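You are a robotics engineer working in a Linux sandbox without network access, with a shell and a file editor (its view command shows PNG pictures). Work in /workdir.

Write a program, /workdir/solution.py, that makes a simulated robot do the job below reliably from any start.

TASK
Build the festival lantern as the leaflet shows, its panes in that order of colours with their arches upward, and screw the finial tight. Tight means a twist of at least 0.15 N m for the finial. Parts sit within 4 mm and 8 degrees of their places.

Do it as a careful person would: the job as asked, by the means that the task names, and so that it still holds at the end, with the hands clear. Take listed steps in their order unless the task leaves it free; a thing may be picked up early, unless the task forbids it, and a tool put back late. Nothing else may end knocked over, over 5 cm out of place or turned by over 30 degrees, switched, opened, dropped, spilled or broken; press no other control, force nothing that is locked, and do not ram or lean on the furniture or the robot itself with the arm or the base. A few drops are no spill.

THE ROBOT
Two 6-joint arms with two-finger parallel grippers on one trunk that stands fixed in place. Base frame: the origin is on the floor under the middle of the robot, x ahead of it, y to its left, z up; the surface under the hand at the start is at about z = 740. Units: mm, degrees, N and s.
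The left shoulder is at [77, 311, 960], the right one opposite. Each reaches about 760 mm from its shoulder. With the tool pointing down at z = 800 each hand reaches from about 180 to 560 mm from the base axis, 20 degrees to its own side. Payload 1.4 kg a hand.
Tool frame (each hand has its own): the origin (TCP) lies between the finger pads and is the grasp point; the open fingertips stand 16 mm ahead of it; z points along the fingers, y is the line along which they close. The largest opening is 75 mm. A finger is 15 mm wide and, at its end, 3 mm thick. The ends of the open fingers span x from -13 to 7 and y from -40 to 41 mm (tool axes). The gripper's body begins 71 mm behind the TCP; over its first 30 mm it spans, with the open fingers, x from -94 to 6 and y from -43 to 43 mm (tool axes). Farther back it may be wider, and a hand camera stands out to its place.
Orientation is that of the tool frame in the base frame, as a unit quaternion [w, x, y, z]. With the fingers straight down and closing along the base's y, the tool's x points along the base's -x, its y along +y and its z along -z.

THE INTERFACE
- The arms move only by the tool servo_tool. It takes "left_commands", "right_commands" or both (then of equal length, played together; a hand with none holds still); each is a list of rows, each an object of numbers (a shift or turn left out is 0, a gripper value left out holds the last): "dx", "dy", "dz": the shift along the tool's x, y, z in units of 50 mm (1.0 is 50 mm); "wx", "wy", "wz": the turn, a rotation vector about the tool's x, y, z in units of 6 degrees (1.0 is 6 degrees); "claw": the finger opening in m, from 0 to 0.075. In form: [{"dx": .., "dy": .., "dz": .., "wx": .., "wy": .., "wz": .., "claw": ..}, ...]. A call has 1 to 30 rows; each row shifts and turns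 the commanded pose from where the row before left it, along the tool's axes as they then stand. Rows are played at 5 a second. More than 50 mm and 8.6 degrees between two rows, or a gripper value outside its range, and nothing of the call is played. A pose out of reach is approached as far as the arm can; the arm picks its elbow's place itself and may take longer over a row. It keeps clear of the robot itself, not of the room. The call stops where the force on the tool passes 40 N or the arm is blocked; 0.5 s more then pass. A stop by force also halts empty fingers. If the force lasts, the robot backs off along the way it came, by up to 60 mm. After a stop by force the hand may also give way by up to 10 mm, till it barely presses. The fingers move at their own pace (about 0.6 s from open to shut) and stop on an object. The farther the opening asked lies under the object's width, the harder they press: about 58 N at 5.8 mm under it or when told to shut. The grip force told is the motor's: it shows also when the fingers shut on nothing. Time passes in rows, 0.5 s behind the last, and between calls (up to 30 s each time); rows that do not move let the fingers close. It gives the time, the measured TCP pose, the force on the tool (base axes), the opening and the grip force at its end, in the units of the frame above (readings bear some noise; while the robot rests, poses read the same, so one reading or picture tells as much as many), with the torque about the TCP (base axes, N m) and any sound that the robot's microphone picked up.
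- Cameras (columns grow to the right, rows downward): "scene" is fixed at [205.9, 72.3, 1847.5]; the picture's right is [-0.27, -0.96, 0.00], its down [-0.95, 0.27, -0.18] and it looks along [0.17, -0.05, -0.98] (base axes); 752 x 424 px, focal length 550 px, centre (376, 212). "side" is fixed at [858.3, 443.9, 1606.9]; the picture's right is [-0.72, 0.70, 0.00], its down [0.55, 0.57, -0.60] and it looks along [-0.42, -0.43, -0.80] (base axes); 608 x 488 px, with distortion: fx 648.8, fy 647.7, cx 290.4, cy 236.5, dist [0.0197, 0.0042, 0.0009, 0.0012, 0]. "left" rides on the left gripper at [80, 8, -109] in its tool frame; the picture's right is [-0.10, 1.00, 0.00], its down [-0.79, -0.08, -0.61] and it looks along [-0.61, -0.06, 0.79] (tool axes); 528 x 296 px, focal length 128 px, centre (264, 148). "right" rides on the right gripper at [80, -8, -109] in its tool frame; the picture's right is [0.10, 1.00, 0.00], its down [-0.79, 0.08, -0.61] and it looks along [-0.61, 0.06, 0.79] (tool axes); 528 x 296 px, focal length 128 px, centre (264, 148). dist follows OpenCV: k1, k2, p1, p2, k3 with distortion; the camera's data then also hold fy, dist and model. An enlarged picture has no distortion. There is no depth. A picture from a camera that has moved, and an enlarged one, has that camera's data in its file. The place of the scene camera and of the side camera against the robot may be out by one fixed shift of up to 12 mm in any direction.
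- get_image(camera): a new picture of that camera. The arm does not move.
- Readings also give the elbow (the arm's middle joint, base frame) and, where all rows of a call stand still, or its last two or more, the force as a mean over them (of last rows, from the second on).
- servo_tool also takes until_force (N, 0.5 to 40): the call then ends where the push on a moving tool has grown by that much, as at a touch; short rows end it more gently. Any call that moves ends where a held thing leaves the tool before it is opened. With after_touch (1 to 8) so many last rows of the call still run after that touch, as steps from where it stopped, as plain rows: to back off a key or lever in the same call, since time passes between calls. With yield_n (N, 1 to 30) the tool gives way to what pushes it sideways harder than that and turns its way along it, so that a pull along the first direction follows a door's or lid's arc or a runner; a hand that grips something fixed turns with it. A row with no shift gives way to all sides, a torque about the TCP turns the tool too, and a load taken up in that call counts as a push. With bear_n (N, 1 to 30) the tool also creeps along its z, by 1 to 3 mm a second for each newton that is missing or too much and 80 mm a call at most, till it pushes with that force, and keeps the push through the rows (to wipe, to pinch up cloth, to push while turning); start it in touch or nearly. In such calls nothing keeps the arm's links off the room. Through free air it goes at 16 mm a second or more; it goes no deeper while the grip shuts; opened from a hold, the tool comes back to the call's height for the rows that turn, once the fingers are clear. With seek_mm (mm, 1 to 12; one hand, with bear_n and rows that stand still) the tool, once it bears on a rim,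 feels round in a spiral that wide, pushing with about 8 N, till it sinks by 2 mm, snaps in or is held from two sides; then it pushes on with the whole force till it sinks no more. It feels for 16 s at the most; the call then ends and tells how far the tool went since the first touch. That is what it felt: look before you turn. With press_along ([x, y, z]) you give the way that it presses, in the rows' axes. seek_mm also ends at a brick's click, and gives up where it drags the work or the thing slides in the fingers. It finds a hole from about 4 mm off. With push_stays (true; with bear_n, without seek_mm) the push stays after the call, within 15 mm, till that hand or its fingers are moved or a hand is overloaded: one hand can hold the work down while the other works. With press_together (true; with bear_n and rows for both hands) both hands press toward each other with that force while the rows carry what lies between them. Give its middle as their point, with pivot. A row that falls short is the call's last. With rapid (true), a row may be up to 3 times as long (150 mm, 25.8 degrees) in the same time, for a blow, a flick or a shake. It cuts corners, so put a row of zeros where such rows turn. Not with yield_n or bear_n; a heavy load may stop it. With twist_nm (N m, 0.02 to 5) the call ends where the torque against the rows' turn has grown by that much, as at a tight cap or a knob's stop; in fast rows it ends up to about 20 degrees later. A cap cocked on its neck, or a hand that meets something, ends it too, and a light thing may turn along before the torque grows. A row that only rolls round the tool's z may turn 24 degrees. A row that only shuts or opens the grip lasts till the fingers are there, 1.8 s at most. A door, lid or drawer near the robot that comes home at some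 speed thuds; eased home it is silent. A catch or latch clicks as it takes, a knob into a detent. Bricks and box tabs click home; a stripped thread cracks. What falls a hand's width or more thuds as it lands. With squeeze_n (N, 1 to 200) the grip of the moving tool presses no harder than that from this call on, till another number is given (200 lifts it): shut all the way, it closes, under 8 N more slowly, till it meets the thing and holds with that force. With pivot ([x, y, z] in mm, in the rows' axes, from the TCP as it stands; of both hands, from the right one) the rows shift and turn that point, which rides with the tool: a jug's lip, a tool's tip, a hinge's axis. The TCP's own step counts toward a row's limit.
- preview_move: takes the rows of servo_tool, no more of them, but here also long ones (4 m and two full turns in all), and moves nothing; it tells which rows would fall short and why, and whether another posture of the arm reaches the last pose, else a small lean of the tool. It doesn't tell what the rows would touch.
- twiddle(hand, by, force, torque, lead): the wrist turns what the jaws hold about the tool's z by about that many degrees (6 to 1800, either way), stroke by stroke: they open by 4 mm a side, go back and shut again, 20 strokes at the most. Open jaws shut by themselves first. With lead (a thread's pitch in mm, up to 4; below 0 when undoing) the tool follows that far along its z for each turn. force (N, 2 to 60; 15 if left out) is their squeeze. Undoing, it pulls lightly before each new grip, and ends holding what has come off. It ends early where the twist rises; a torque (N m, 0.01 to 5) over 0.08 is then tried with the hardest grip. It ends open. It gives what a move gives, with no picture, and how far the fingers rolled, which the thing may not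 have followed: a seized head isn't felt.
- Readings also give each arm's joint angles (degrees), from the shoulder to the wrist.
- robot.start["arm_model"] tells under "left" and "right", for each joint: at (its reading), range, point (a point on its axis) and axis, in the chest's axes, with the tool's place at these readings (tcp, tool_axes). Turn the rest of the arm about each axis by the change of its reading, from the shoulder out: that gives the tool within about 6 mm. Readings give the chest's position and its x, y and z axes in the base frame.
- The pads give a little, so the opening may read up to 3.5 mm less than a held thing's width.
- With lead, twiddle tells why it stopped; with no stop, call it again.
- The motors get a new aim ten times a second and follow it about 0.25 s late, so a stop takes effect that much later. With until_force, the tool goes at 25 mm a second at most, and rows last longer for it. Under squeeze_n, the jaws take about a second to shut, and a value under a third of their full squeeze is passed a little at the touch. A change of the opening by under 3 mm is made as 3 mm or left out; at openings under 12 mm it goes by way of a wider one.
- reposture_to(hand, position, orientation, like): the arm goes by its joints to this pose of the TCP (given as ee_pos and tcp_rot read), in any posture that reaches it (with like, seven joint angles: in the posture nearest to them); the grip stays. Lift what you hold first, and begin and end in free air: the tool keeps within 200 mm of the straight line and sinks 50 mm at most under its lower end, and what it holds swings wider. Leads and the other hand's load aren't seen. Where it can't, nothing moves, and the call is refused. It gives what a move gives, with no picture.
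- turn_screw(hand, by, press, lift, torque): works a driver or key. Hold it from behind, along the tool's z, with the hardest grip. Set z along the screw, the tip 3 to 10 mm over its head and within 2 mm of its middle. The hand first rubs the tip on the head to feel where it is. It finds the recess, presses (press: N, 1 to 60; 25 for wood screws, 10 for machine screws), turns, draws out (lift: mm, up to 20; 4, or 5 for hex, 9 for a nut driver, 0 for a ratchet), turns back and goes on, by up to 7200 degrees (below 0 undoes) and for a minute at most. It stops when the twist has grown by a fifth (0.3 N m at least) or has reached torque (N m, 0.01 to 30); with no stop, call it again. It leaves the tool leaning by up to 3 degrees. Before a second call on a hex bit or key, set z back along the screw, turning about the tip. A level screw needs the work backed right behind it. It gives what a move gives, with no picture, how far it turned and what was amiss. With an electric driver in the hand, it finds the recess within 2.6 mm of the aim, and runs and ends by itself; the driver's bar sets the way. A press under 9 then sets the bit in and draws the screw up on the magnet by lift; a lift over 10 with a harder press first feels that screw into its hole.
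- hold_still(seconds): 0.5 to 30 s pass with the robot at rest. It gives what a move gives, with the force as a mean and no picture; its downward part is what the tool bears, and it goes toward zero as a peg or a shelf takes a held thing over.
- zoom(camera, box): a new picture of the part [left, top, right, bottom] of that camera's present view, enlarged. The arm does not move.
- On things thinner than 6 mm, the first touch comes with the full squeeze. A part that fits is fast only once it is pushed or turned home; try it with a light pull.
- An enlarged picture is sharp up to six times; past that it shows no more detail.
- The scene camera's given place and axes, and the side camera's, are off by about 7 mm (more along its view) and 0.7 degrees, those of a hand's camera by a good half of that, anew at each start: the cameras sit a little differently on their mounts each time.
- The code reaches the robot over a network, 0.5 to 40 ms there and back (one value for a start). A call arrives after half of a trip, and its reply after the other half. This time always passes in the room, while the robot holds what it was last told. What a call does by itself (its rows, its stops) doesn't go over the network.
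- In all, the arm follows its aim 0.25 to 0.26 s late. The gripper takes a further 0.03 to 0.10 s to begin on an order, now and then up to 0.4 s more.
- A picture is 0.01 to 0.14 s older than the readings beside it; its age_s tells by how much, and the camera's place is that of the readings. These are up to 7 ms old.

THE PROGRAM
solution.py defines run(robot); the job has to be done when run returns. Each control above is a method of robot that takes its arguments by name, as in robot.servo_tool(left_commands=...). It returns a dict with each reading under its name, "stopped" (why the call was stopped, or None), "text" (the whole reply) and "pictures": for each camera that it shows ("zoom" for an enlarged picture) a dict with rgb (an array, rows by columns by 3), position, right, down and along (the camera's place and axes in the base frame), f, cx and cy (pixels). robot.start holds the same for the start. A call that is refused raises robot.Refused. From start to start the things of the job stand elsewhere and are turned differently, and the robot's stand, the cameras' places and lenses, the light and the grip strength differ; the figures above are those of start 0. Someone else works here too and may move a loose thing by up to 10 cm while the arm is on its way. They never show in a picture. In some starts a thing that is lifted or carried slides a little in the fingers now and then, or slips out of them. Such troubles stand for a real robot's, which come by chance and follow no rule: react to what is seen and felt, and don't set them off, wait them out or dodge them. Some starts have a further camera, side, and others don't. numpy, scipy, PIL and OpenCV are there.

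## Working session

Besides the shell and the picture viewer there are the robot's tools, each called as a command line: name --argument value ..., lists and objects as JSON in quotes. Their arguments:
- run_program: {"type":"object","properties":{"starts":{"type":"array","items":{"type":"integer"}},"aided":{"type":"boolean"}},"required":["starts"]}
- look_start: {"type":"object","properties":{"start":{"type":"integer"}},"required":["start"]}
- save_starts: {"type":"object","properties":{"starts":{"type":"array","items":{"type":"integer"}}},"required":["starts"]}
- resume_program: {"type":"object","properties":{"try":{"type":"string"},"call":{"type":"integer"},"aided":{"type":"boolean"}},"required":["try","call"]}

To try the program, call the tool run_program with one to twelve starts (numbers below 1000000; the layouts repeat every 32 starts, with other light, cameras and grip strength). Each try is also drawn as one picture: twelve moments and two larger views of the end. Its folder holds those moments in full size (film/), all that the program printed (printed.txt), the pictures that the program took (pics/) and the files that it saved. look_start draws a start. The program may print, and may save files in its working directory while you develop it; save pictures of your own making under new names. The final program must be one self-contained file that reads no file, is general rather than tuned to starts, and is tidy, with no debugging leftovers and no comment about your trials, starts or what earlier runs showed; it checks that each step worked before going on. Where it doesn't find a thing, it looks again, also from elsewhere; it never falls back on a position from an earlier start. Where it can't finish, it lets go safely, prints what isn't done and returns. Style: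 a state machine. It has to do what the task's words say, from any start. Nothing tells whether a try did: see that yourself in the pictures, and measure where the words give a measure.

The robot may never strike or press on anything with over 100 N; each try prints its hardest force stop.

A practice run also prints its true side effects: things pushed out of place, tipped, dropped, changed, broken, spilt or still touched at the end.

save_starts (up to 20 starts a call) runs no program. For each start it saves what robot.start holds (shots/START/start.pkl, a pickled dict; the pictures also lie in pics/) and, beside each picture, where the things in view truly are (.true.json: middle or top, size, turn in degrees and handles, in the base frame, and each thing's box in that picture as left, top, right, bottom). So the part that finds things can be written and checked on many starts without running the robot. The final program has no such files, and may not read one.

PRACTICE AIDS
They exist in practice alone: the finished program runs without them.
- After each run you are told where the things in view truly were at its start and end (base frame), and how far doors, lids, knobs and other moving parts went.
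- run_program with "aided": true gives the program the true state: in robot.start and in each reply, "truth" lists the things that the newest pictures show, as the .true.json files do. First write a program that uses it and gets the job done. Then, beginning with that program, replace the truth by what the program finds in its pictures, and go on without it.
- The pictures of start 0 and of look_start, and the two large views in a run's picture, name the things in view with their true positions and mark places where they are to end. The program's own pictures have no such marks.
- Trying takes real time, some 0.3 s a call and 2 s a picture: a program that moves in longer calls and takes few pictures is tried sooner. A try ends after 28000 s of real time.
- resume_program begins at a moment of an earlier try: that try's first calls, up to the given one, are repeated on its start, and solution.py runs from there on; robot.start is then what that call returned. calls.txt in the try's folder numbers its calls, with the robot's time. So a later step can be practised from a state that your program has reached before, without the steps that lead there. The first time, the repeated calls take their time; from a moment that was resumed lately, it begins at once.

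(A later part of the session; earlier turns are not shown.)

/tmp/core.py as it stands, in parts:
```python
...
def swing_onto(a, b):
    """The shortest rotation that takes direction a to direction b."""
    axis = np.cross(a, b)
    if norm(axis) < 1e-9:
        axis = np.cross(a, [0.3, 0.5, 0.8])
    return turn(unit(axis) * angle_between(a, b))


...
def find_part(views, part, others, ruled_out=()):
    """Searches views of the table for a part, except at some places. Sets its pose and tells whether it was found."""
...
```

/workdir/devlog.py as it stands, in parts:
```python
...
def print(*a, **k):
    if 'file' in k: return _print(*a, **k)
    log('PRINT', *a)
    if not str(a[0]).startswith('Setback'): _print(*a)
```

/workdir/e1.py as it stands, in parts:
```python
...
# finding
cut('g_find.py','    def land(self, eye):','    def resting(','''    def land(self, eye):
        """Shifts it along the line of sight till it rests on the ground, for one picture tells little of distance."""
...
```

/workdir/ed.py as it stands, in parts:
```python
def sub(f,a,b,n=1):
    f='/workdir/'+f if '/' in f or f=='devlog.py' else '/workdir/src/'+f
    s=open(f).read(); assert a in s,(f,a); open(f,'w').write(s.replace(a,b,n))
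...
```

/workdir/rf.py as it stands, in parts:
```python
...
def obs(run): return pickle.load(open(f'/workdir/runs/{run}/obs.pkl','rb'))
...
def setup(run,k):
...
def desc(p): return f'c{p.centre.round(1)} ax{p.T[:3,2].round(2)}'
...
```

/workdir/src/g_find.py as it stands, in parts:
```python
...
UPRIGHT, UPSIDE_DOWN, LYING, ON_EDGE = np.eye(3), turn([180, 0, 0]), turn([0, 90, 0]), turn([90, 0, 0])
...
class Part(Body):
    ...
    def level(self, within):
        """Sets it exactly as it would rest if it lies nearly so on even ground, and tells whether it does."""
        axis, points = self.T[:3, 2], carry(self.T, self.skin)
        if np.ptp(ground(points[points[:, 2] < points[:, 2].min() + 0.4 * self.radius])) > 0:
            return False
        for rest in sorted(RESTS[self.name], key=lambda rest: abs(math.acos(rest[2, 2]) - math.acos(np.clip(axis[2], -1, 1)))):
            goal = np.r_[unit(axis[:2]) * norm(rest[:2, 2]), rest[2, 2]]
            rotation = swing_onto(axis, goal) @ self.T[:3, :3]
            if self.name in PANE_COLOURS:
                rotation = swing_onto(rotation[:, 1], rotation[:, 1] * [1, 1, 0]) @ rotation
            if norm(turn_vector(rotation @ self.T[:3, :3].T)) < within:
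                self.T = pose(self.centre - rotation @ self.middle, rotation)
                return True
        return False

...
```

```bash
cd /workdir && sed -n 430,824p src/k_job.py
```

```text
        self.sight(part, 5 if part.steady else 3)
        take = self.take = self.restance(self.take, self.source(part))
        self.travel(arm, arm.joints_for(shifted(take.tool, take.back)))
        hold = take.offset @ grip.T
        self.sight(part, 1.5)
        for _ in range(6):
            arm.glide(part.world @ hold)
            self.sight(part, 1)
            off = to_step(inverse(part.world @ hold) @ arm.tool.T)
            if abs(off[1]) < 0.8 and norm(off[:3]) < 1.8:
                break
        if grip.scrape:
            arm.glide(shifted(part.world @ hold, -2.5 * UP), 4, False)
        arm.shut(grip.squeeze)
        if not arm.grips(grip.width):
            arm.open(take.opening)
            arm.withdraw(take.back)
            raise Setback(f'the fingers have missed the {part.name}')
        self.unbook(part)
        part.T = part.T @ take.offset
        part.attach(arm.tool)
        part.T = part.pinched(part.T, inverse(grip.T))
        arm.load, part.perched = part, False
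        start = arm.tool.T
        for shift in take.way:
            arm.glide(shifted(start, shift), 5, shift is take.way[-1])
        self.watch()
        return State.CARRY

    def carry(self):
        put = self.put = self.restance(self.put, self.put.spot, self.holding())
        self.travel(self.arm, self.arm.joints_for(shifted(put.tool, put.way[-1])))
        if put.spot.parent:
            self.post_witness()
        self.watch()
        return State.FIT

    def fit(self):
        put, mouth = self.put, self.put.spot.mouth
        trial, leans = max(mouth - 4, 0), put.home.any()
        if put.spot.slot:
            self.steer(put.way[-1], 1.0)
        for _ in range(6):
            aside = next(self.asides) if mouth else 0
            sight = unit((self.part.world - self.arm.eye.body.world)[:3, 3] * [1, 1, 0])
            self.steer(put.way[0] + aside * sight, 0.9 if put.spot.parent or mouth else 3)
            if not mouth:
                break
            if leans:
                self.arm.shut(self.LOOSE_HOLD)
            self.bring(trial * UP + aside * sight, False)
            if self.lift() < (trial + mouth) / 2 + 0.4:
                break
        else:
            self.misfits += 1
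            raise Setback(f'the {self.part.name} does not go in')
        if leans:
            self.bring(put.home + 5 * UP, False)
        for _ in range(2):
            if self.part.name == 'pillar' and mouth:
                self.bring(-0.7 * UP, False, self.SEAT_PUSH)
            else:
                self.bring(put.home - 1.8 * UP * (put.seat[2, 3] < 50), False)
            if leans or not mouth or self.lift() < 2.8:
                return State.RELEASE
        self.misfits += 1
        raise Setback(f'the {self.part.name} does not go home')

    def straighten(self):
        """Stands a seated pillar upright, so that it does not rock in its socket when it is let go."""
        arm, part, seat = self.arm, self.part, self.put.seat[:3, 3]
        for k in range(7):
            held = carry(part.world, 70 * UP)
            part.attach(None)
            part.T = pose(seat, swing_onto(part.T[:3, 2], held - seat) @ part.T[:3, :3])
            doubt = part.doubt((0.25, 0.25, 0.15), 2, 0.1, np.zeros(3))
            self.observe(arm, part.centre, part.radius + 10, {part: doubt}, wobble=2)
            away = unit((seat - arm.eye.body.world[:3, 3]) * [1, 1, 0])
            axis, rotation = unit(part.T[:3, 2] + self.SEEMING_LEAN * away), part.T[:3, :3]
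            part.attach(arm.tool)
            if angle_between(axis, UP) < 0.4 + 0.07 * k:
                break
            arm.glide(pose(seat - 0.7 * UP, swing_onto(axis, UP) @ rotation) @ inverse(part.T), 4, False, self.SEAT_PUSH)

    def square_up(self):
        """Sees to it that a loosely held pane stands right down in its slot and leans on no pillar."""
        arm, part, spot, held = self.arm, self.part, self.put.spot, self.part.T
        for _ in range(4):
            part.attach(None)
            part.T = spot.nearest(part)
            doubt = part.doubt((0.7, 0.7, 1.5), 2.5, 1, np.zeros(3))
            self.observe(arm, part.centre, part.radius + 10, {part: doubt}, wobble=2)
            _, aside, above = carry(part.world - spot.world, 79 * UP) @ spot.world[:3, :3]
            part.attach(arm.tool)
            part.T = held
            if abs(aside) < 1.7 and above < 1.4:
                break
            arm.shift_aim(spot.world[:3, :3] @ [0, -np.clip(0.8 * aside, -3, 3), -np.clip(above, 0, 1.5)])

    def sway(self):
        """How far the roof stands off the middle of the base."""
        ring = next(part for part in self.room.parts if part.name == 'ring')
        return (ring.world - self.room.base.world)[:3, 3] * [1, 1, 0]

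    def unsway(self):
        """Moves the hand till it no longer holds the roof aside, which makes the pillars lean."""
        for _ in range(5):
            if norm(self.sway()) < 1.8:
                break
            self.arm.glide(shifted(self.arm.tool.T, -self.sway()), 4, False)
            self.watch(2) if self.arm.load else self.watch_roof()

    def release(self):
        arm, part, put = self.arm, self.part, self.put
        if part.name == 'finial' and put.spot is self.step.spot:
            return State.THREAD
        if part.name == 'pillar' and put.spot.mouth:
            self.straighten()
        if put.home.any():
            self.square_up()
        if put.seat[2, 3] > 50:
            self.unsway()
        arm.load = None
        part.attach(None)
        part.T = put.spot.nearest(part)
        arm.open(put.opening)
        arm.withdraw(put.back)
        return State.CHECK

    def check(self):
        part, spot = self.part, self.put.spot
        self.setbacks += 0.5 * (spot is not self.step.spot)
        if not spot.mouth:
            return State.EXAMINE
        views, match = self.observe(self.arm, part.centre, part.radius + 20, {part: part.doubt((1, 1, 2), 4)}, wobble=3)
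        if not (borne_out(part, match, views[1:], self.scene(part)) and spot.holds(part)):
            part.T = spot.world
            self.take_stock(views[0])
            raise Setback(f'the {part.name} does not sit in its place')
        self.book(spot)
        return State.CHOOSE

    def stroke(self, angles, push=0.0, free=False):
        """Swings the hand through these angles about the lantern's axis, ending with this push."""
        centre = self.room.base.world[:3, 3] * [1, 1, 0] + self.part.world[2, 3] * UP + self.trim
        way = self.arm.joints_for(np.array([spun(angle, centre) @ self.hold for angle in angles]))
        self.arm.follow(list(way), free=free, push=push)
        self.angle = angles[-1]

    def swing(self, goal, push=0.0, free=False):
        self.stroke(np.linspace(self.angle, goal, math.ceil(abs(goal - self.angle) / 6 + 0.01) + 1)[1:], push, free)

    def watch_roof(self):
        """Looks at the finial on its stud, and at how the roof is swayed and twisted. Tells whether the finial shows."""
        finial = self.part
        dome, ring = finial.parent, finial.parent.parent
        finial.T = pose(finial.T[2, 3] * UP)
        parts = {finial: finial.doubt((0.3, 0.3, 0.8), 0.5), dome: dome.doubt((0.4, 0.4, 0.1), 0.1),
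                 ring: ring.doubt((1.2, 1.2, 0.1), 0.1, 2.5)}
        return self.observe(self.arm, finial.world[:3, 3] - 15 * UP, 60, parts, wobble=2)[1].shows(finial)

    def centre_roof(self):
        """Looks, and trims the hand's way so that it does not hold the roof aside."""
        self.watch_roof()
        self.trim = self.trim - 0.6 * self.sway()

    def twist(self):
        """How far the roof is turned against the base."""
        return wrap(heading(self.part.parent.parent.T[:3, 0]), 60)

    def ease(self):
        """Lets the roof come back to the middle and square, takes the push off and opens the fingers."""
        for _ in range(6):
            if self.twist() > -2.5:
                break
            self.swing(self.angle + min(5, -self.twist()), self.arm.push)
            self.centre_roof()
        self.trim = np.zeros(3)
        for _ in range(4):
            self.stroke([self.angle] * math.ceil(self.arm.push / 3 + 1))
            self.centre_roof()
            if norm(self.sway()) < 2.2:
                break
        self.arm.open(STROKE_OPENING)
        self.trim = np.zeros(3)

    def thread(self):
        """Starts the thread, in the grip that has brought the finial."""
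        arm, part, dome = self.arm, self.part, self.put.spot.parent
        self.park(self.partner(arm))
        self.hold = pose(rotation=swing_onto(part.world[:3, 2], UP) @ part.world[:3, :3]) @ inverse(part.T)
        self.angle, self.trim = 0.0, (dome.world - self.room.base.world)[:3, 3] * [1, 1, 0]
        low, high = swing_range(self.room, arm, self.put.seat[:3, 3], self.hold, self.LIGHT_PUSH)
        self.stroke([0, 0], self.LIGHT_PUSH / 2)
        self.swing(np.clip(low + 60, 0, high), self.LIGHT_PUSH / 2)
        self.swing(low, self.LIGHT_PUSH)
        self.stroke([low] * 2)
        return State.TUG

    def tug(self):
        """Tries with a light pull whether the finial has caught the thread, for then the dome comes along."""
        def dome_off_its_seat():
            self.observe(arm, dome.centre, 70, {dome: dome.doubt((1, 1, 3), 1)}, True, 2)
            return (dome.world - dome.parent.world @ seated)[:3, 3]

        arm, part, dome = self.arm, self.part, self.put.spot.parent
        self.post_witness()
        self.observe(arm, dome.centre, 70, {dome: dome.doubt((2, 2, 0.1), 0.1), part: part.doubt_in_hand(1.5)}, wobble=3)
        start, seated = arm.tool.T, dome.T
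        for pull in (3.5, 6, 9):
            arm.glide(shifted(start, pull * UP), 4, False)
            off = dome_off_its_seat()
            if off[2] > max(2, 0.4 * pull):
                break
            dome.T = seated
        else:
            self.hold, self.misfits = None, self.misfits + 1
            raise Setback('the finial has not caught the thread')
        for _ in range(4):
            arm.glide(shifted(arm.tool.T, -off), 4, False)
            dome.T = seated
            off = dome_off_its_seat()
            if off[2] < 2:
                break
        arm.load, dome.T, self.heights, self.dragged = None, seated, [], False
        part.attach(dome)
        self.watch_roof()
        self.unsway()
        arm.open(STROKE_OPENING)
        return State.REACH

    def reach(self):
        """Brings the hand that has the longest stroke to the finial."""
        self.step_back()
        arms = [self.arm, self.partner(self.arm)]
        arm, self.hold, *self.ends = best_strokes(self.room, arms, self.part.world[:3, 3], self.FIRM_PUSH)
        self.employ(arm)
        self.park(self.partner(arm))
        self.angle, self.trim = 0.0, np.zeros(3)
        T = pose(self.part.world[:3, 3]) @ self.hold
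        self.travel(arm, arm.joints_for(shifted(T, 36 * unit(0.5 * UP - T[:3, 2]))), STROKE_OPENING)
        self.observe(arm, self.part.centre, 60, wobble=3)
        if not self.watch_roof():
            self.part.attach(None)
            raise Setback('the finial is not on its stud')
        arm.glide(pose(self.part.world[:3, 3]) @ self.hold)
        return State.REGRIP

    def step_back(self):
        """Takes the open hand away from the finial."""
        T = self.arm.tool.T
        if norm(T[:3, 3] - self.part.centre) < 30:
            self.arm.withdraw(32 * unit(0.5 * UP - T[:3, 2]))

    def regrip(self):
        arm, part = self.arm, self.part
        if len(self.heights) > 50:
            return State.GIVE_UP
        self.swing(self.ends[1], free=True)
        for _ in range(4):
            if not self.watch_roof():
                raise Setback('the finial is not to be seen')
            goal = spun(self.angle, part.world[:3, 3]) @ self.hold
            if apart(arm.tool.T, goal)[0] < 1.8:
                break
            arm.glide(goal)
        self.heights.append(part.T[2, 3])
        down = self.dragged and np.mean(self.heights[-2:]) < self.SEATED + 1.5
        stalled = len(self.heights) > 7 and np.mean(self.heights[-7:-4]) - np.mean(self.heights[-3:]) < 0.4
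        arm.shut(45 if down or stalled else 25)
        if not arm.grips(self.put.grip.width):
            raise Setback('the fingers have missed the finial')
        return State.TIGHTEN if down or stalled else State.RUN_DOWN

    def run_down(self):
        self.stroke([self.angle] * 2, self.LIGHT_PUSH)
        self.swing(self.ends[0], self.LIGHT_PUSH)
        self.centre_roof()
        self.dragged = self.twist() < -2
        self.ease()
        return State.REGRIP

    def tighten(self):
        arm, torques = self.arm, [0.0]
        for push in np.linspace(0, self.FIRM_PUSH, 4)[1:]:
            self.stroke([self.angle] * 3, push)
            self.centre_roof()
        while self.angle > self.ends[0] and min(torques[-2:]) < self.TIGHT:
            self.swing(max(self.angle - (12 if torques[-1] < 0.15 else 6), self.ends[0]), self.FIRM_PUSH)
            self.centre_roof()
            torques.append(arm.twist_about(self.part.world[:3, 3]) * (self.twist() < -1.5))
        self.ease()
        if min(torques[-2:]) < self.TIGHT:
            return State.REGRIP
        print(f'The finial is tight: {np.mean(torques[-2:]):.2f} N m.')
        self.step_back()
        self.step.part = self.part
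        return State.CHOOSE

    def recover(self):
        arm, part = self.arm, self.part
        if not self.steps:
            return State.SURVEY
        if not arm or not part:
            return State.CHOOSE
        self.room.mishaps.append(arm.tool.T)
        if self.witness and arm.stopped == 'out of reach':
            self.park(self.witness)
        if part.name == 'finial' and part.rides_on(self.room.base):
            arm.follow([arm.joints] * 4, free=False)
            arm.open(STROKE_OPENING)
            return State.REACH
        if arm.load and arm.grips(0, self.put.grip.width - 4.5):
            self.put = dataclasses.replace(self.put, grip=dataclasses.replace(self.put.grip, width=arm.gap + 1))
            self.misfits += 2
            part.hang_by_its_end()
            self.watch()
        if arm.load and not arm.grips(self.put.grip.width, np.inf):
            arm.load = self.hold = None
            part.attach(None)
            self.robot.hold_still(seconds=2)
            seats = [each.seat for each in (self.put, self.take) if norm((part.T - each.seat)[:2, 3]) < 12]
            part.T = seats[0] if seats else part.resting(part.centre, part.T[:3, :3])
            return State.EXAMINE if seats else State.SEARCH
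        if not arm.load:
            return State.EXAMINE
        if self.hold is not None:
            return State.TUG
        off = part.world[:3, 3] - self.put.seat[:3, 3]
        if norm(off[:2]) < 10 + norm(self.put.home) and off[2] < self.put.way[-1][2]:
            start = shifted(arm.tool.T, -off[2] * UP)
            with contextlib.suppress(Setback):
                for shift in self.put.way:
                    arm.glide(shifted(start, shift), 5, False)
        if self.put.home.any():
            arm.shut(self.put.grip.squeeze)
        return State.PLAN

    def search(self):
        """Looks for the part all over the table."""
        self.locate(self.part, self.overview())
        return State.EXAMINE

    def nudge(self):
        """Pushes a part that no hand can take to where one can."""
        part = self.part
        nudge = None if part.steady else Planner(self.room, self.arms, part).best_nudge()
        if not nudge:
            self.misfits += 1
            if self.misfits % 2 == 0 and not part.steady:   # perhaps something else has been taken for it
                self.blanks = [part.centre] * 2
                return State.SEARCH
            raise Setback(f'no hand can bring the {part.name} to its place')
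        arm, start, shift, outcome = nudge
        back = 32 * unit(UP - start[:3, 2])
        self.employ(arm)
        arm.shut(15)
        self.travel(arm, arm.joints_for(shifted(start, back)))
        self.sight(part, 1.5)
        arm.glide(shifted(start, 4 * UP))
        self.observe(arm, part.centre, part.radius + 25)
        arm.glide(start, 4, False)
        arm.glide(shifted(start, shift), 5, False)
        part.T = outcome
        arm.withdraw(back - 5 * unit(shift))
        self.setbacks += 1
        return State.EXAMINE

    def give_up(self):
        """Sets down what the hand holds."""
        arm = self.arm
        if arm and arm.load:
            planner = Planner(self.room, self.arms, self.part)
            put = next(filter(None, (planner.stance(arm, self.holding(), rest) for rest in planner.rests())), None)
            with contextlib.suppress(Setback):
                if put:
                    self.travel(arm, arm.joints_for(shifted(put.tool, put.way[-1])))
            arm.play([shifted(arm.aim, -10 * k * UP) for k in range(1, 30)], until_force=6)
            arm.load = None
            self.part.attach(None)
        if arm:
            arm.open(min(arm.gap + 14, 75))
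            arm.withdraw(30 * unit(UP - arm.tool.T[:3, 2]))
        return State.FINISH

    def finish(self):
        missing = [step.name for step in self.steps if step.part is None] if self.steps else ['the whole lantern']
        print('Not done: ' + ', '.join(missing) if missing else 'The lantern is built.')
        for arm in self.arms:
            self.park(arm)
        return State.END


def run(robot):
    Job(robot).run()
```

```bash
cd /workdir && cat src/j_plan.py
```

```text
# ---------------------------------------------------------------------------- planning

DOWN = np.diag([-1.0, 1.0, -1.0])   # fingers down, the camera toward the robot


@dataclasses.dataclass(frozen=True, eq=False)
class Grip:
    """A way to hold a part."""
    T: np.ndarray           # the tool's pose in the part's frame
    width: float
    cost: float
    squeeze: float = 30.0
    spare: float = 16.0     # how much wider than the part the fingers open to take it
    scrape: bool = False    # whether the fingertips have to touch the ground


def pinch(point, tilt, pad, spin=0):
    """The tool's pose that puts a place (x, z) of the pads on a point. A positive tilt lowers the camera's side."""
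    rotation = turn([0, 0, spin]) @ DOWN @ turn([0, -tilt, 0])
    return pose(point - rotation @ [pad[0], 0, pad[1]], rotation)


@functools.cache
def grips_for(name):
    def fan(point, reach, width, tilts=range(-140, 141, 10), spin=0, cost=0.0, **more):
        point = point * UP if np.isscalar(point) else np.array(point)
        return [Grip(pinch(point, tilt, (0.8, reach), spin), width, cost + min(abs(tilt) / 45, 2) ** 2, **more)
                for tilt in tilts]

    if name in PANE_COLOURS:
        faces = [grip for aside, tilts in ((0, range(-30, 31, 10)), (8, range(25, 46, 5)), (14, range(40, 56, 5)))
                 for grip in fan((0, aside, 79), 12, 4, tilts, 90, aside / 8, spare=14.0)]
        flat = [Grip(pinch((1.3 * side, 0, height), side * tilt, (6.7 if side * (tilt - 90) > 0 else -5.0, 16)), 47,
                     8 + abs(tilt - 90) / 20 + abs(height - 70) / 15, squeeze=25.0, spare=12.0, scrape=True)
                for side in (1, -1) for tilt in (45, 56, 62, 70, 80, 90, 105, 120, 135) for height in (70, 45, 20)]
        edges = {76: range(-135, 136, 15), 45: (-120, -90, -60, 60, 90, 120), 15: (-120, -90, 90, 120)}
        sides = [grip for height, tilts in edges.items()
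                 for grip in fan(height, 10, 47, tilts, cost=(76 - height) / 15, squeeze=25.0, spare=12.0)]
        return faces + sides + flat
    along_a_pillar = (76, 14.4, 3), (56, 14.4, 4), (34, 14.4, 6), (20, 14.4, 10), (97, 7.8, 16), (5, 9, 18)
    return {
        'holder': fan(11, 12, 46, spare=18.0),
        'candle': fan(22, 10, 38, spare=18.0),
        'pillar': fan(74, 6, 14.4) + [grip for height, width, cost in along_a_pillar
                                      for grip in fan(height, 13.5, width, range(-140, 141, 14), cost=cost)],
        'ring': [grip for spin in (90, 270) for grip in fan((58.4, 0, 7.5), 13.5, 25.2, range(-45, 46, 5), spin, squeeze=45.0)],
        'dome': fan(63, 12, 17.6, range(-60, 61, 5), squeeze=45.0),
        'bead': fan(8.5, 12.5, 25.2, range(-140, 141, 5)),
        'finial': fan(9, 12.5, 25.5, range(-140, 141, 5), squeeze=40.0),
    }[name]


@functools.cache
def likenesses(name):
    """The turns about its own axis that leave a part looking the same."""
    return np.array([spun(angle) for angle in range(0, 360, 180 if name in PANE_COLOURS else 60 if name == 'ring' else 10)])


class Spot(Body):
    """Where a part rests or is to rest.

    mouth is how far it goes into what takes it, and play how far it can lie off the middle there.
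    Each way lists shifts by which it can come and go. swivels tells that closing fingers can turn it to suit them.
    """

    def __init__(self, T, mouth=0.0, play=0.3, parent=None, ways=None, swivels=False):
        super().__init__('spot', (), T, parent)
        self.mouth, self.play, self.slot, self.swivels = mouth, play, ways is not None, swivels
        self.ways = ways or [[(mouth + 3) * UP, (mouth + 20) * UP]]

    def manners(self, grip, held):
        """The manners to take or leave a part here in a grip: (its offset while held, the fingers' opening, a cost)."""
        opening = grip.width + grip.spare
        if self.slot and self.parent:   # a hand that leans inward reaches a farther slot
            leans = (0, 6, 10, 14, 18) if grip.width < 10 else ()
            return [(pose(rotation=turn([0, -lean, 0])), opening, lean / 2 + 5 * (lean > 0)) for lean in leans]
        manners = [(np.eye(4), opening, 0)]
        if not self.mouth:
            manners += [(pose(height * self.world[2, :3]), grip.width + 8, 8 + 2 * height)
                        for height in ((0, 2, 5) if held else (0,))]
        pad = pose(carry(grip.T, PADS[:3, 3]), self.world[:3, :3].T)
        for skew in (-46, -23, 23, 46) if self.swivels else ():
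            span = (grip.width + 22 * abs(math.sin(math.radians(skew)))) / math.cos(math.radians(skew))
            manners.append((pad @ spun(skew) @ inverse(pad), span + 10, 6 + abs(skew) / 4))
        return manners

    def nearest(self, part):
        """The pose in which a part sits here that is nearest to the one it has."""
        return min(self.world @ likenesses(part.name), key=lambda T: apart(T, part.world)[1])

    def holds(self, part):
        """Whether a part sits here."""
        return (self.mouth > 0 and norm(part.world[:3, 3] - self.world[:3, 3]) < 3.5 + self.play
                and angle_between(part.world[:3, 2], self.world[:3, 2]) < (6 if part.name in PANE_COLOURS else 4))

    def edge_on_from(self, eye):
        """Whether it is a slot whose pane would show only its edge from a place."""
        return self.slot and abs(unit(eye - self.world[:3, 3]) @ self.world[:3, 0]) < 0.28


@dataclasses.dataclass(frozen=True, eq=False)
class Stance:
    """How a hand holds a part at a spot."""
    arm: Arm
    grip: Grip
    spot: Spot
    offset: np.ndarray      # the part's pose in the spot's frame
    opening: float          # how wide the fingers open there
    way: list               # the shifts by which it comes and goes
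    home: np.ndarray        # the last shift of the hand, which stands a leaning pane upright
    back: np.ndarray        # the shift by which the open hand comes and goes
    cost: float

    @property
    def seat(self):
        return self.spot.world @ self.offset

    @property
    def tool(self):
        return self.seat @ self.grip.T


def free_stands(room, part):
    """The stands that would take a part."""
    stands = PILLAR_STANDS if part.name == 'pillar' else PANE_STANDS if part.name in PANE_COLOURS else []
    others = np.concatenate([carry(other.world, other.skin) for other in room.parts if other is not part])
    return [Spot(T, 12) for T in stands if np.linalg.norm(others - T[:3, 3] - 12 * UP, axis=1).min() > 6 + part.half_width]


class Planner:
    """Finds hands, grips and stances for one part, among the other things as they stand."""

    def __init__(self, room, arms, part, lenient=False):
        """A lenient planner uses up the reserve that a strict one leaves for how things truly turn out."""
        self.room, self.arms, self.part = room, arms, part
        self.least_margin, self.least_room = (1.5, -0.7) if lenient else (3.5, 0.5)
        self.obstacles = room.obstacles(part)

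    def reachable(self, arm, grip, spot):
        """The stances that the ground and the joints allow, with the cost of their postures; the cheapest first."""
        found = []
        for (offset, opening, extra), way in itertools.product(spot.manners(grip, arm.load is self.part), spot.ways):
            offsets = offset @ likenesses(self.part.name)
            corners = carry_each(spot.world @ offsets @ grip.T, hand_corners(opening))
            offsets = offsets[(corners[..., 2] - ground(corners)).min(1) > self.least_room - 0.2]
            if not len(offsets):
                continue
            tools = spot.world @ offsets @ grip.T
            home = carry(grip.T, PADS[:3, 3])[2] * (spot.world - spot.world @ offset)[:3, 2] * spot.slot
            shifts = [home, home] + way + [8 * UP] * bool(home.any())
            poses, backs = np.repeat(tools[None], len(shifts), 0), 32 * unit(UP - tools[:, :3, 2])
            poses[..., :3, 3] += np.array(shifts)[:, None]
            poses[1, :, :3, 3] += backs
            joints = arm.joints_for(poses)
            margin = arm.margin(joints).min(0)
            bend = np.abs(joints[0, :, 4] - 90)     # at 90 degrees two of the wrist's axes fall in line
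            cost = extra + 30 / np.maximum(margin, 1) + (bend / 45) ** 2 + (bend / 45) ** 8 / 1.5 + (joints[0, :, 5] / 90) ** 2
            cost += 7 * self.room.mishaps_near(tools)
            found += [(Stance(arm, grip, spot, offsets[i], opening, way, home, backs[i], cost[i]), joints[:, i])
                      for i in np.flatnonzero(margin > self.least_margin)]
        return sorted(found, key=lambda each: each[0].cost)

    def crowding(self, stance, joints):
        """The cost of how near to other things a stance brings the hand."""
        shut, wide = round(stance.grip.width), round(stance.opening)
        checks = [(joints[0], wide), (joints[0], shut), (joints[1], wide)] + [(posture, shut) for posture in joints[2:]]
        least = Room.FAR
        for posture, gap in checks:
            below, around = self.room.clearance(stance.arm, posture, [Bulk.of_hand(gap)], self.obstacles)
            least = min(least, around)
            if min(below + 0.2, least) < self.least_room:
                return np.inf
        return 60 / (least + 1.5) - 60 / (Room.FAR + 1.5)

    def stance(self, arm, grip, spot, limit=np.inf):
        """The cheapest stance of a hand with a grip at a spot; None if there is none under the limit."""
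        best = None
        for stance, joints in self.reachable(arm, grip, spot)[:14]:
            if stance.cost >= limit:
                break
            cost = stance.cost + self.crowding(stance, joints)
            if cost < limit:
                best, limit = dataclasses.replace(stance, cost=cost), cost
        return best

    def holds(self, spot):
        """The best stance at a spot for each hand and grip that has one."""
        stances = [self.stance(arm, grip, spot) for arm in self.arms for grip in grips_for(self.part.name)]
        return sorted(filter(None, stances), key=lambda stance: stance.cost + stance.grip.cost)

    def takes(self, spot):
        """The holds in which the part can be taken from a spot."""
        return [hold for hold in self.holds(spot) if not (hold.grip.scrape and spot.mouth)]

    def link(self, holds, spot, limit=np.inf):
        """The cheapest way to have the part at a spot in one of these holds, as (cost, hold, stance at the spot)."""
        best = (limit, None, None)
        for hold in holds:
            cost = hold.cost + hold.grip.cost
            other = self.stance(hold.arm, hold.grip, spot, best[0] - cost)
            if other:
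                best = (cost + other.cost, hold, other)
        return best

    def unhandiness(self, places):
        """How far places on the table are from where both hands work best."""
        return np.abs(places[..., 1]) / 6 + np.abs(places[..., :2] @ self.arms[0].board[0, :2] + self.arms[0].board[0, 3] - 390)

    def rests(self, anyhow=False):
        """Free spots where the part can be set down, the handiest first: as is best for it, or else anyhow."""
        part, stands = self.part, free_stands(self.room, self.part)
        obstacles, places = KDTree(self.obstacles[:, :2]), np.mgrid[-170:110:20, -480:400:20].reshape(2, -1).T
        around = places[:, None] + part.radius * np.array([(-1, -1), (-1, 1), (1, -1), (1, 1)])
        free, chosen = obstacles.query(places)[0] - part.radius, []
        even = (np.ptp(ground(around), axis=1) == 0) & (free > 12 - 0.5 * part.radius)
        for place in places[even][np.argsort((self.unhandiness(places) - 2 * np.minimum(free, 60))[even])]:
            if len(chosen) < 6 and all(norm(place - other) > 60 for other in chosen):
                chosen.append(place)
        rotations = [] if stands else [UPRIGHT]
        if part.world[2, 2] < 0.5 and part.name not in ('ring', 'dome'):
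            on_edge = part.name in PANE_COLOURS and abs(part.world[2, 0]) < 0.85
            sides = [LYING, LYING @ turn([0, 0, 90])] if on_edge else [LYING]
            rotations += [turn([0, 0, angle]) @ side for side in sides for angle in range(0, 360, 30)]
        if anyhow:
            sides = [part.world[:3, :3]] + [LYING] * (part.name == 'pillar')
            stands, rotations = [], [turn([0, 0, angle]) @ side for side in sides for angle in range(0, 360, 30)]
        poses = [part.resting(place, rotation) for place in chosen for rotation in rotations]
        return stands + [Spot(T) for T in poses if obstacles.query(carry(T, part.skin[::3])[:, :2])[0].min() > 12]

    def transfer(self, takes, goal, direct=True):
        """The next move that brings the part to its goal, at once or by way of a rest: (cost, take, put)."""
        best = self.link(takes, goal) if direct else (np.inf, None, None)
        source = self.part.world
        puts = self.holds(goal) if takes and best[0] > DETOUR else []
        for rest in self.rests() if puts else []:
            if apart(rest.T, source)[0] > 25 or angle_between(rest.T[:3, 2], source[:3, 2]) > 15:
                more, onward, _ = self.link(puts, rest, best[0] - DETOUR / 2 - takes[0].cost)
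                cost, take, put = self.link(takes, rest, best[0] - DETOUR / 2 - more) if onward else (0, None, None)
                if take and cost + more + DETOUR / 2 < best[0]:
                    best = (cost + more + DETOUR / 2, take, put)
        return best

    def next_move(self, takes, goal, direct=True):
        """As transfer; where that finds no way, a move toward a stand, or at least to a handier rest."""
        best = self.transfer(takes, goal, direct)
        if takes and not best[1] and self.part.world[2, 2] < 0.9:
            for stand in free_stands(self.room, self.part)[:3]:
                cost, take, put = self.transfer(takes, stand)
                best = min(best, (cost + 2 * DETOUR, take, put), key=lambda move: move[0])
        for anyhow in () if self.part.steady else (False, True):
            for rest in self.rests(anyhow) if takes and not best[1] else []:
                cost, take, put = self.link(takes, rest, best[0] - 4 * DETOUR)
                if take and apart(rest.T, self.part.world)[0] > 40:
                    best = (cost + 4 * DETOUR, take, put)
        return best

    def nudges(self):
        """Pushes that shut fingers can give the resting part: (arm, the tool's pose at the start, its shift, the outcome)."""
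        part, obstacles, bulks = self.part, KDTree(self.obstacles), [Bulk.of_hand(0)]
        skin = carry(part.world, part.skin)
        leeway = min(3.0, obstacles.query(skin[::3])[0].min()) - 1
        for arm in self.arms * 1200:
            along = polar(1, heading(part.world[:3, 2]) + 90 * RANDOM.integers(4) + RANDOM.uniform(-25, 25))
            aside = (skin - part.centre) @ np.cross(UP, along)
            band = skin[np.abs(aside - 0.75 * RANDOM.choice(aside)) < 4]
            contact, length = band[(band @ along).argmin()], RANDOM.uniform(20, 75)
            tips = contact + np.outer(np.linspace(-14, length - 6, 5), along)
            tips[:, 2] = ground(tips).max() + 0.5
            azimuth = heading(contact - carry(arm.foot, arm.linkage.root)) + RANDOM.uniform(-60, 60)
            rotation = turn([0, 0, azimuth]) @ DOWN @ turn([0, -RANDOM.uniform(0, 60), 0]) @ turn([0, 0, RANDOM.normal(0, 45)])
            lowest = (hand_corners(0)[:4] @ rotation[2]).min()
            tools = poses_of(tips - (rotation @ [0.8, 0, 16]) * [1, 1, 0] - lowest * UP, rotation)
            joints = arm.joints_for(np.r_[[shifted(tools[0], 32 * unit(UP - rotation[:, 2]))], tools])
            if arm.margin(joints).min() < 4 or contact[2] < tips[0, 2] - 1:
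                continue
            poses = pushed(part, contact, length * along)
            if heights(part, poses).min() < -1.5 or obstacles.query(carry_each(poses, part.skin[::3]))[0].min() < leeway:
                continue
            around = [np.r_[self.obstacles, skin]] * 2 + [self.obstacles] * 4
            rooms = (self.room.clearance(arm, posture, bulks, points) for posture, points in zip(joints, around))
            if all(below > 0 and beside > 2 for below, beside in rooms):
                yield arm, tools[0], tips[-1] - tips[0], part.resting(carry(poses[-1], part.middle), poses[-1, :3, :3])

    def best_nudge(self):
        """The push after which the part is easiest to take, or None."""
        def merit(nudge):
            spot, place = Spot(nudge[-1]), carry(nudge[-1], self.part.middle)
            off_mat = np.maximum(np.r_[MAT_LOW - place[:2], place[:2] - MAT_HIGH] + 30, 0).max()
            free = np.linalg.norm(self.obstacles[:, :2] - place[:2], axis=1).min()
            return 40 * math.sqrt(len(self.holds(spot))) + min(free, 80) - self.unhandiness(place) / 3 - 2 * off_mat

        return max(itertools.islice(self.nudges(), 30), key=merit, default=None)


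def pushed(part, contact, shift):
    """The poses through which a resting part slides when a point of it is pushed by a level shift."""
    poses, spread_of_weight = [part.world], 0.55 * part.radius
    for k in range(8):
        centre = carry(poses[-1], part.middle)
        lever = np.cross(UP, contact + shift * k / 8 - centre) / spread_of_weight
        step = np.linalg.solve(np.eye(3) + np.outer(lever, lever), shift / 8)
        poses.append(spun(math.degrees(lever @ step / spread_of_weight), centre + step) @ pose(-centre) @ poses[-1])
    return np.array(poses[1:])


DETOUR = 32.0       # from this cost on, a rest on the way is considered
ELBOW_ROOM = 140.0  # how far the two arms keep apart, from middle to middle
STROKE_OPENING = 42 # how wide the fingers are when they swing back round the finial


def hand_corners(opening):
    """The corners of a hand that meet the ground first, in the tool's frame."""
    half = opening / 2
    corners = (6.7, half + 2.7, 16), (-5, half + 2.7, 16), (-98, half + 27, -50), (108, 25, -102), (108, 25, -140)
    return np.array([(x, side * y, z) for x, y, z in corners for side in (1, -1)])


def raised(arm, joints, height):
    """The joint angles that put the hand so much higher, leaning outward no more than its reach asks; or None."""
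    T = shifted(arm.pose_at(joints), height * UP)
    axis = unit(np.cross(T[:3, 3] - carry(arm.foot, arm.linkage.root), UP))
    options = arm.joints_for(np.array([pose(T[:3, 3], turn(axis * lean) @ T[:3, :3]) for lean in range(0, 70, 2)]))
    enough = np.flatnonzero(arm.margin(options) >= min(5.0, arm.margin(joints)))
    return options[enough[0]] if len(enough) else None


def divided(arm, a, b, pace):
    """Joint angles from a to b, so close that the hand moves no more than pace from one to the next."""
    poses = [arm.pose_at(joints) for joints in np.linspace(a, b, 7)]
    fastest = max(max(far, 4.2 * angle) for far, angle in map(apart, poses, poses[1:]))
    return list(np.linspace(a, b, math.ceil(6 * fastest / pace + 1e-6) + 1)[1:])


def route(room, arm, goal, gap):
    """A free way for an arm to these joint angles: up, across and down, as a list of joint angles for each row."""
    bulks = [Bulk.of_hand(round(gap))] + ([Bulk.of_load(arm.load)] if arm.load else [])
    obstacles = room.obstacles()

    def clearance(joints):
        return min(room.clearance(arm, joints, bulks, obstacles))

    def ladder(foot):
        rungs = [(foot, clearance(foot))]
        for height in range(20, 260, 20):
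            rung = raised(arm, foot, height)
            if rung is None or np.abs(rung - rungs[-1][0]).max() > 30 or clearance(rung) < min(rungs[0][1] - 1.5, 1.0):
                break
            rungs.append((rung, clearance(rung)))
        return rungs

    def grope(rungs):
        """Carries a ladder on by small steps, each to where there is most room."""
        def merit(rung):
            return rung[1] + 0.3 * arm.pose_at(rung[0])[2, 3] + min(arm.margin(rung[0]), 8)

        for _ in range(24):
            last, room_left = rungs[-1]
            steps = last + RANDOM.normal(0, [0.4, 0.5, 0.8, 1.0, 1.0, 1.0], (24, 6)) * np.clip(room_left / 6, 0.8, 2.5)
            steps = [(joints, clearance(joints)) for joints in steps[arm.margin(steps) > min(3, arm.margin(last))]]
            rungs.append(max(steps + rungs[-1:], key=merit))
        return rungs

    def crossing(up, down, need):
        for i, j in sorted(itertools.product(range(len(up)), range(len(down))), key=sum):
            across = divided(arm, up[i][0], down[j][0], 10.0) if min(up[i][1], down[j][1]) >= need else None
            if across is not None and all(clearance(across[k]) >= need for k in np.argsort(np.arange(len(across)) * 0.618 % 1)):
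                legs = [(a[0], b[0], min(a[1], b[1])) for rungs in (up[:i + 1], down[j::-1]) for a, b in zip(rungs, rungs[1:])]
                way = [divided(arm, a, b, np.clip(1.5 * room_left, 7, 22)) for a, b, room_left in legs]
                way.insert(i, [up[i][0]] + divided(arm, up[i][0], down[j][0], 1.5 * need + 5) + [down[j][0]])
                return sum(way, [])
        return None

    ladders = ladder(arm.joints), ladder(goal)
    for need, groping in (15, False), (8, False), (3, False), (12, True), (3, False):
        way = crossing(*(map(grope, ladders) if groping else ladders), need)
        if way:
            return way
    raise Setback(f'no free way for the {arm.side} arm')


def lookout(room, arm, worker, spot):
    """Joint angles from which an arm's camera sees a spot in the lantern, clear of the arm that works there; or None."""
    home = heading(carry(arm.foot, arm.linkage.root))
    bulks, obstacles = [Bulk.of_hand(75)], room.obstacles()
    for far, aside, tilt in itertools.product((320, 370, 430), (15, 0, 30, 45, 60, -15), (25, 15, 35)):
        azimuth = home - aside * arm.outward
        eye, rotation = polar(far, azimuth, 260), turn([0, 0, azimuth + 180]) @ DOWN @ turn([0, -tilt, 0])
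        joints = arm.joints_for(pose(eye - rotation @ arm.eye.body.T[:3, 3], rotation))
        if (arm.margin(joints) > 5 and not spot.edge_on_from(eye) and arm.distance([joints], worker) > ELBOW_ROOM + 30
                and min(room.clearance(arm, joints, bulks, obstacles)) > 20):
            return joints
    return None


def viewpoints(room, arm, part):
    """Joint angles for up to two looks at a resting part, from sides that differ."""
    target, scene = part.centre, room.scene(part)
    marks = target + np.array([polar(0.6 * part.radius, angle) for angle in range(0, 360, 45)] + [np.zeros(3)])
    home = heading(carry(arm.foot, arm.linkage.root) - target)
    options = []
    for aside, (rise, tilt), far in itertools.product(range(-75, 76, 25), ((70, 5), (55, 15), (55, 30), (42, 30), (42, 45)),
                                                      (0, 60, 140)):
        direction = polar(math.cos(math.radians(rise)), home + aside, math.sin(math.radians(rise)))
        eye = target + (160 + part.radius + far) * direction
        rotation = turn([0, 0, home + aside + 180]) @ DOWN @ turn([0, -tilt, 0])
        tool = pose(eye - rotation @ arm.eye.body.T[:3, 3], rotation)
        joints = arm.joints_for(tool)
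        if arm.margin(joints) > 6:
            clear = cast(scene, eye, unit(marks - eye))[0] > np.linalg.norm(marks - eye, axis=1) - 22
            cost = far / 400 + (abs(abs(aside) - 35) + abs(rise - 50)) / 300 + room.mishaps_near(tool) / 2
            options.append((clear.mean() - cost + 0.15 * RANDOM.random(), direction, joints))
    bulks, obstacles, chosen = [Bulk.of_hand(75)], room.obstacles(), []
    for _, direction, joints in sorted(options, key=lambda option: -option[0]):
        if (len(chosen) < 2 and all(angle_between(direction, other) > 28 for other, _ in chosen)
                and min(room.clearance(arm, joints, bulks, obstacles)) > 20):
            chosen.append((direction, joints))
    return [joints for _, joints in chosen]


def swing_range(room, arm, centre, hold, push):
    """How far a hand can swing to either side about the upright through a point, where it has this hold and push."""
    bulks, obstacles, ends = [Bulk.of_hand(STROKE_OPENING)], room.obstacles(), []
    for sense in (-1, 1):
        ends.append(0)
        for angle in range(0, 67, 6):
            joints = arm.joints_for(spun(sense * angle, centre) @ hold)
            if (arm.margin(joints) < 6 or arm.margin(joints + arm.lead(joints, push)) < 4
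                    or min(room.clearance(arm, joints, bulks, obstacles)) < 2):
                break
            ends[-1] = sense * angle
    return ends


def best_strokes(room, arms, centre, push):
    """The hand and the hold that can turn the finial farthest in one stroke, and the two ends of that stroke."""
    options = []
    for arm, tilt in itertools.product(arms, (50, 45, 55, 40, 60, 65)):
        outward = heading(centre - carry(arm.foot, arm.linkage.root))
        hold = spun(outward) @ pinch(10 * UP, tilt, (0.8, 12.5))
        low, high = swing_range(room, arm, centre, hold, push)
        options.append((min(high - low, 120) - abs(tilt - 50) - 3 * arms.index(arm), arm, hold, low, high))
    return max(options, key=lambda option: option[0])[1:]
```

```bash
cd /workdir && export OMP_NUM_THREADS=1 OPENBLAS_NUM_THREADS=1 && python3 - <<'E'
from ed import *
sub('g_find.py',"""                rotation = swing_onto(rotation[:, 1], rotation[:, 1] * [1, 1, 0]) @ rotation
""","""                across = rotation[:, 0 if rest is ON_EDGE else 1]
                rotation = swing_onto(across, across * [1, 1, 0]) @ rotation
""")
E
./build.sh && cat dev.py | head -40 && python3 - <<'E'
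from rf import *
O=obs('055_start226')
for k,o in enumerate(O):
    if o['n']==-1 and o['call']>600: print(k,o['call'],o['find'],o['name'],o['ok'],len(o['cams']))
E
```

```text
2972 solution.py
import os, pickle, json, glob, sys, time
_src=''.join(open(f).read() for f in sorted(glob.glob('/workdir/src/*.py')))
open('/tmp/core.py','w').write(_src)
exec(compile(_src,'/tmp/core.py','exec'))
np.set_printoptions(precision=2, suppress=True, linewidth=200)
ORIGIN={0:(465,-30),1:(465,20),2:(465,-80),3:(565,70),4:(465,-30),5:(465,20),6:(515,20),7:(515,-80),8:(465,-80),9:(415,-30),10:(465,-30),11:(515,20),12:(565,70),13:(465,20),14:(515,-80),15:(565,-30),16:(465,20),17:(515,20),18:(465,20),19:(515,20),20:(465,20),21:(515,-80),22:(515,-30),23:(465,20)}
def origin(n): return np.array([*ORIGIN[n%32],749.])
def q2R(q): return Rotation.from_quat([q[1],q[2],q[3],q[0]]).as_matrix()
def loadpic(f):
    c=json.load(open(f[:-4]+'.json')); c['rgb']=cv2.imread(f)[:,:,::-1].copy(); return c
def cam_pose(c):
    u,_,v=np.linalg.svd(np.array([c['right'],c['down'],c['along']],float).T); return pose(c['position'],u@v)
def overlay(view,scene,scale=2,match=None,spacing=3,only=None):
    im=cv2.resize(view.rgb[:,:,::-1],None,fx=scale,fy=scale,interpolation=cv2.INTER_CUBIC)
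    eye=view.camera.world[:3,3]
    for b in only or scene:
        if not b.solids: continue
        loc,d=view.outline(b,spacing); P=carry(b.world,loc); px=view.project(P); i=np.flatnonzero(view.inside(px))
        if not len(i): continue
        al=unit(view.project(P[i]+.01*d[i]@b.world[:3,:3].T)-px[i]); n=al[:,::-1]*[1,-1]
        dep,_,_=view.cast(scene,np.r_[px[i]-.004*n,px[i]+.004*n]); ok=np.abs(dep.reshape(2,-1).min(0)-np.linalg.norm(P[i]-eye,axis=1))<1.2
        for p in px[i][ok]:
            q=np.round((p+.5)*scale-.5).astype(int); im[q[1]:q[1]+1,q[0]:q[0]+1]=(0,255,0)
    if match:
        for e in match.edges:
            if e.view is view:
                for p,w,m in zip(e.found,e.weight,e.misses()):
                    if w>.3 and abs(m)>1.5: cv2.circle(im,tuple(np.round((p+.5)*scale-.5).astype(int)),1,(0,0,255),-1)
    return im
def sheet(ims,nc,out):
    H=max(i.shape[0] for i in ims); W=max(i.shape[1] for i in ims)
    ims=[cv2.copyMakeBorder(i,0,H-i.shape[0],0,W-i.shape[1],0) for i in ims]
    while len(ims)%nc: ims.append(ims[0]*0)
    cv2.imwrite(out,np.vstack([np.hstack(ims[i:i+nc]) for i in range(0,len(ims),nc)]))
def stocked():
    s=fixtures()+[Body('pillar',SOLIDS['pillar'],T.copy()) for T in PILLAR_STANDS]
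    return s+[Body(c,SOLIDS[c],T.copy()) for c,T in zip(['pink','blue','blue','green','green','pink'],PANE_STANDS)]
def wide_of(run,o):
    "the wide picture that belongs to an observation record"
    best=None
175 633 find_part blue False 6
177 640 find_part blue False 4
179 647 find_part blue False 4
181 654 find_part blue False 4
183 662 find_part blue False 4
185 669 find_part blue False 4
187 676 find_part blue False 4
190 682 find_near blue False 2
191 690 find_part blue False 6
193 697 find_part blue False 4
195 704 find_part blue False 4
197 711 find_part blue False 4
199 719 find_part blue False 4
201 726 find_part blue False 4
203 733 find_part blue False 4
206 739 find_near blue False 2
207 747 find_part blue False 6
209 754 find_part blue False 4
211 761 find_part blue False 4
213 768 find_part blue False 4
215 776 find_part blue False 4
217 783 find_part blue False 4
219 790 find_part blue False 4
```

```bash
cd /workdir && export OMP_NUM_THREADS=1 OPENBLAS_NUM_THREADS=1 && cat > t_up.py <<'E'
from rf import *
run='055_start226'
for k in map(int,sys.argv[1:]):
    o,vs,p,others=setup(run,k); t=time.time()
    ok=find_part(vs,p,others)
    print(k,o['call'],ok,desc(p),p.T[:3,0].round(2),p.perched,f'{time.time()-t:.0f}s',flush=True)
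E
python3 t_up.py 175 177 179 181 > /tmp/a.txt & python3 t_up.py 183 185 187 191 > /tmp/b.txt; wait; cat /tmp/a.txt /tmp/b.txt
```

```text
175 633 False c[-65.3 324.8  45.7] ax[ 0.03 -0.12  0.99] [-0.99 -0.14  0.02] False 2s
177 640 False c[-65.3 324.8  45.7] ax[ 0.03 -0.12  0.99] [-0.99 -0.14  0.02] False 1s
179 647 False c[-65.3 324.8  45.7] ax[ 0.03 -0.12  0.99] [-0.99 -0.14  0.02] False 1s
181 654 False c[-65.3 324.8  45.7] ax[ 0.03 -0.12  0.99] [-0.99 -0.14  0.02] False 1s
183 662 True c[ 313.7 -315.6   24.3] ax[ 0.16  0.69 -0.71] [-0.06 -0.71 -0.7 ] True 1s
185 669 False c[-65.3 324.8  45.7] ax[ 0.03 -0.12  0.99] [-0.99 -0.14  0.02] False 1s
187 676 False c[-65.3 324.8  45.7] ax[ 0.03 -0.12  0.99] [-0.99 -0.14  0.02] False 1s
191 690 False c[-65.3 324.8  45.7] ax[ 0.03 -0.12  0.99] [-0.99 -0.14  0.02] False 1s
```

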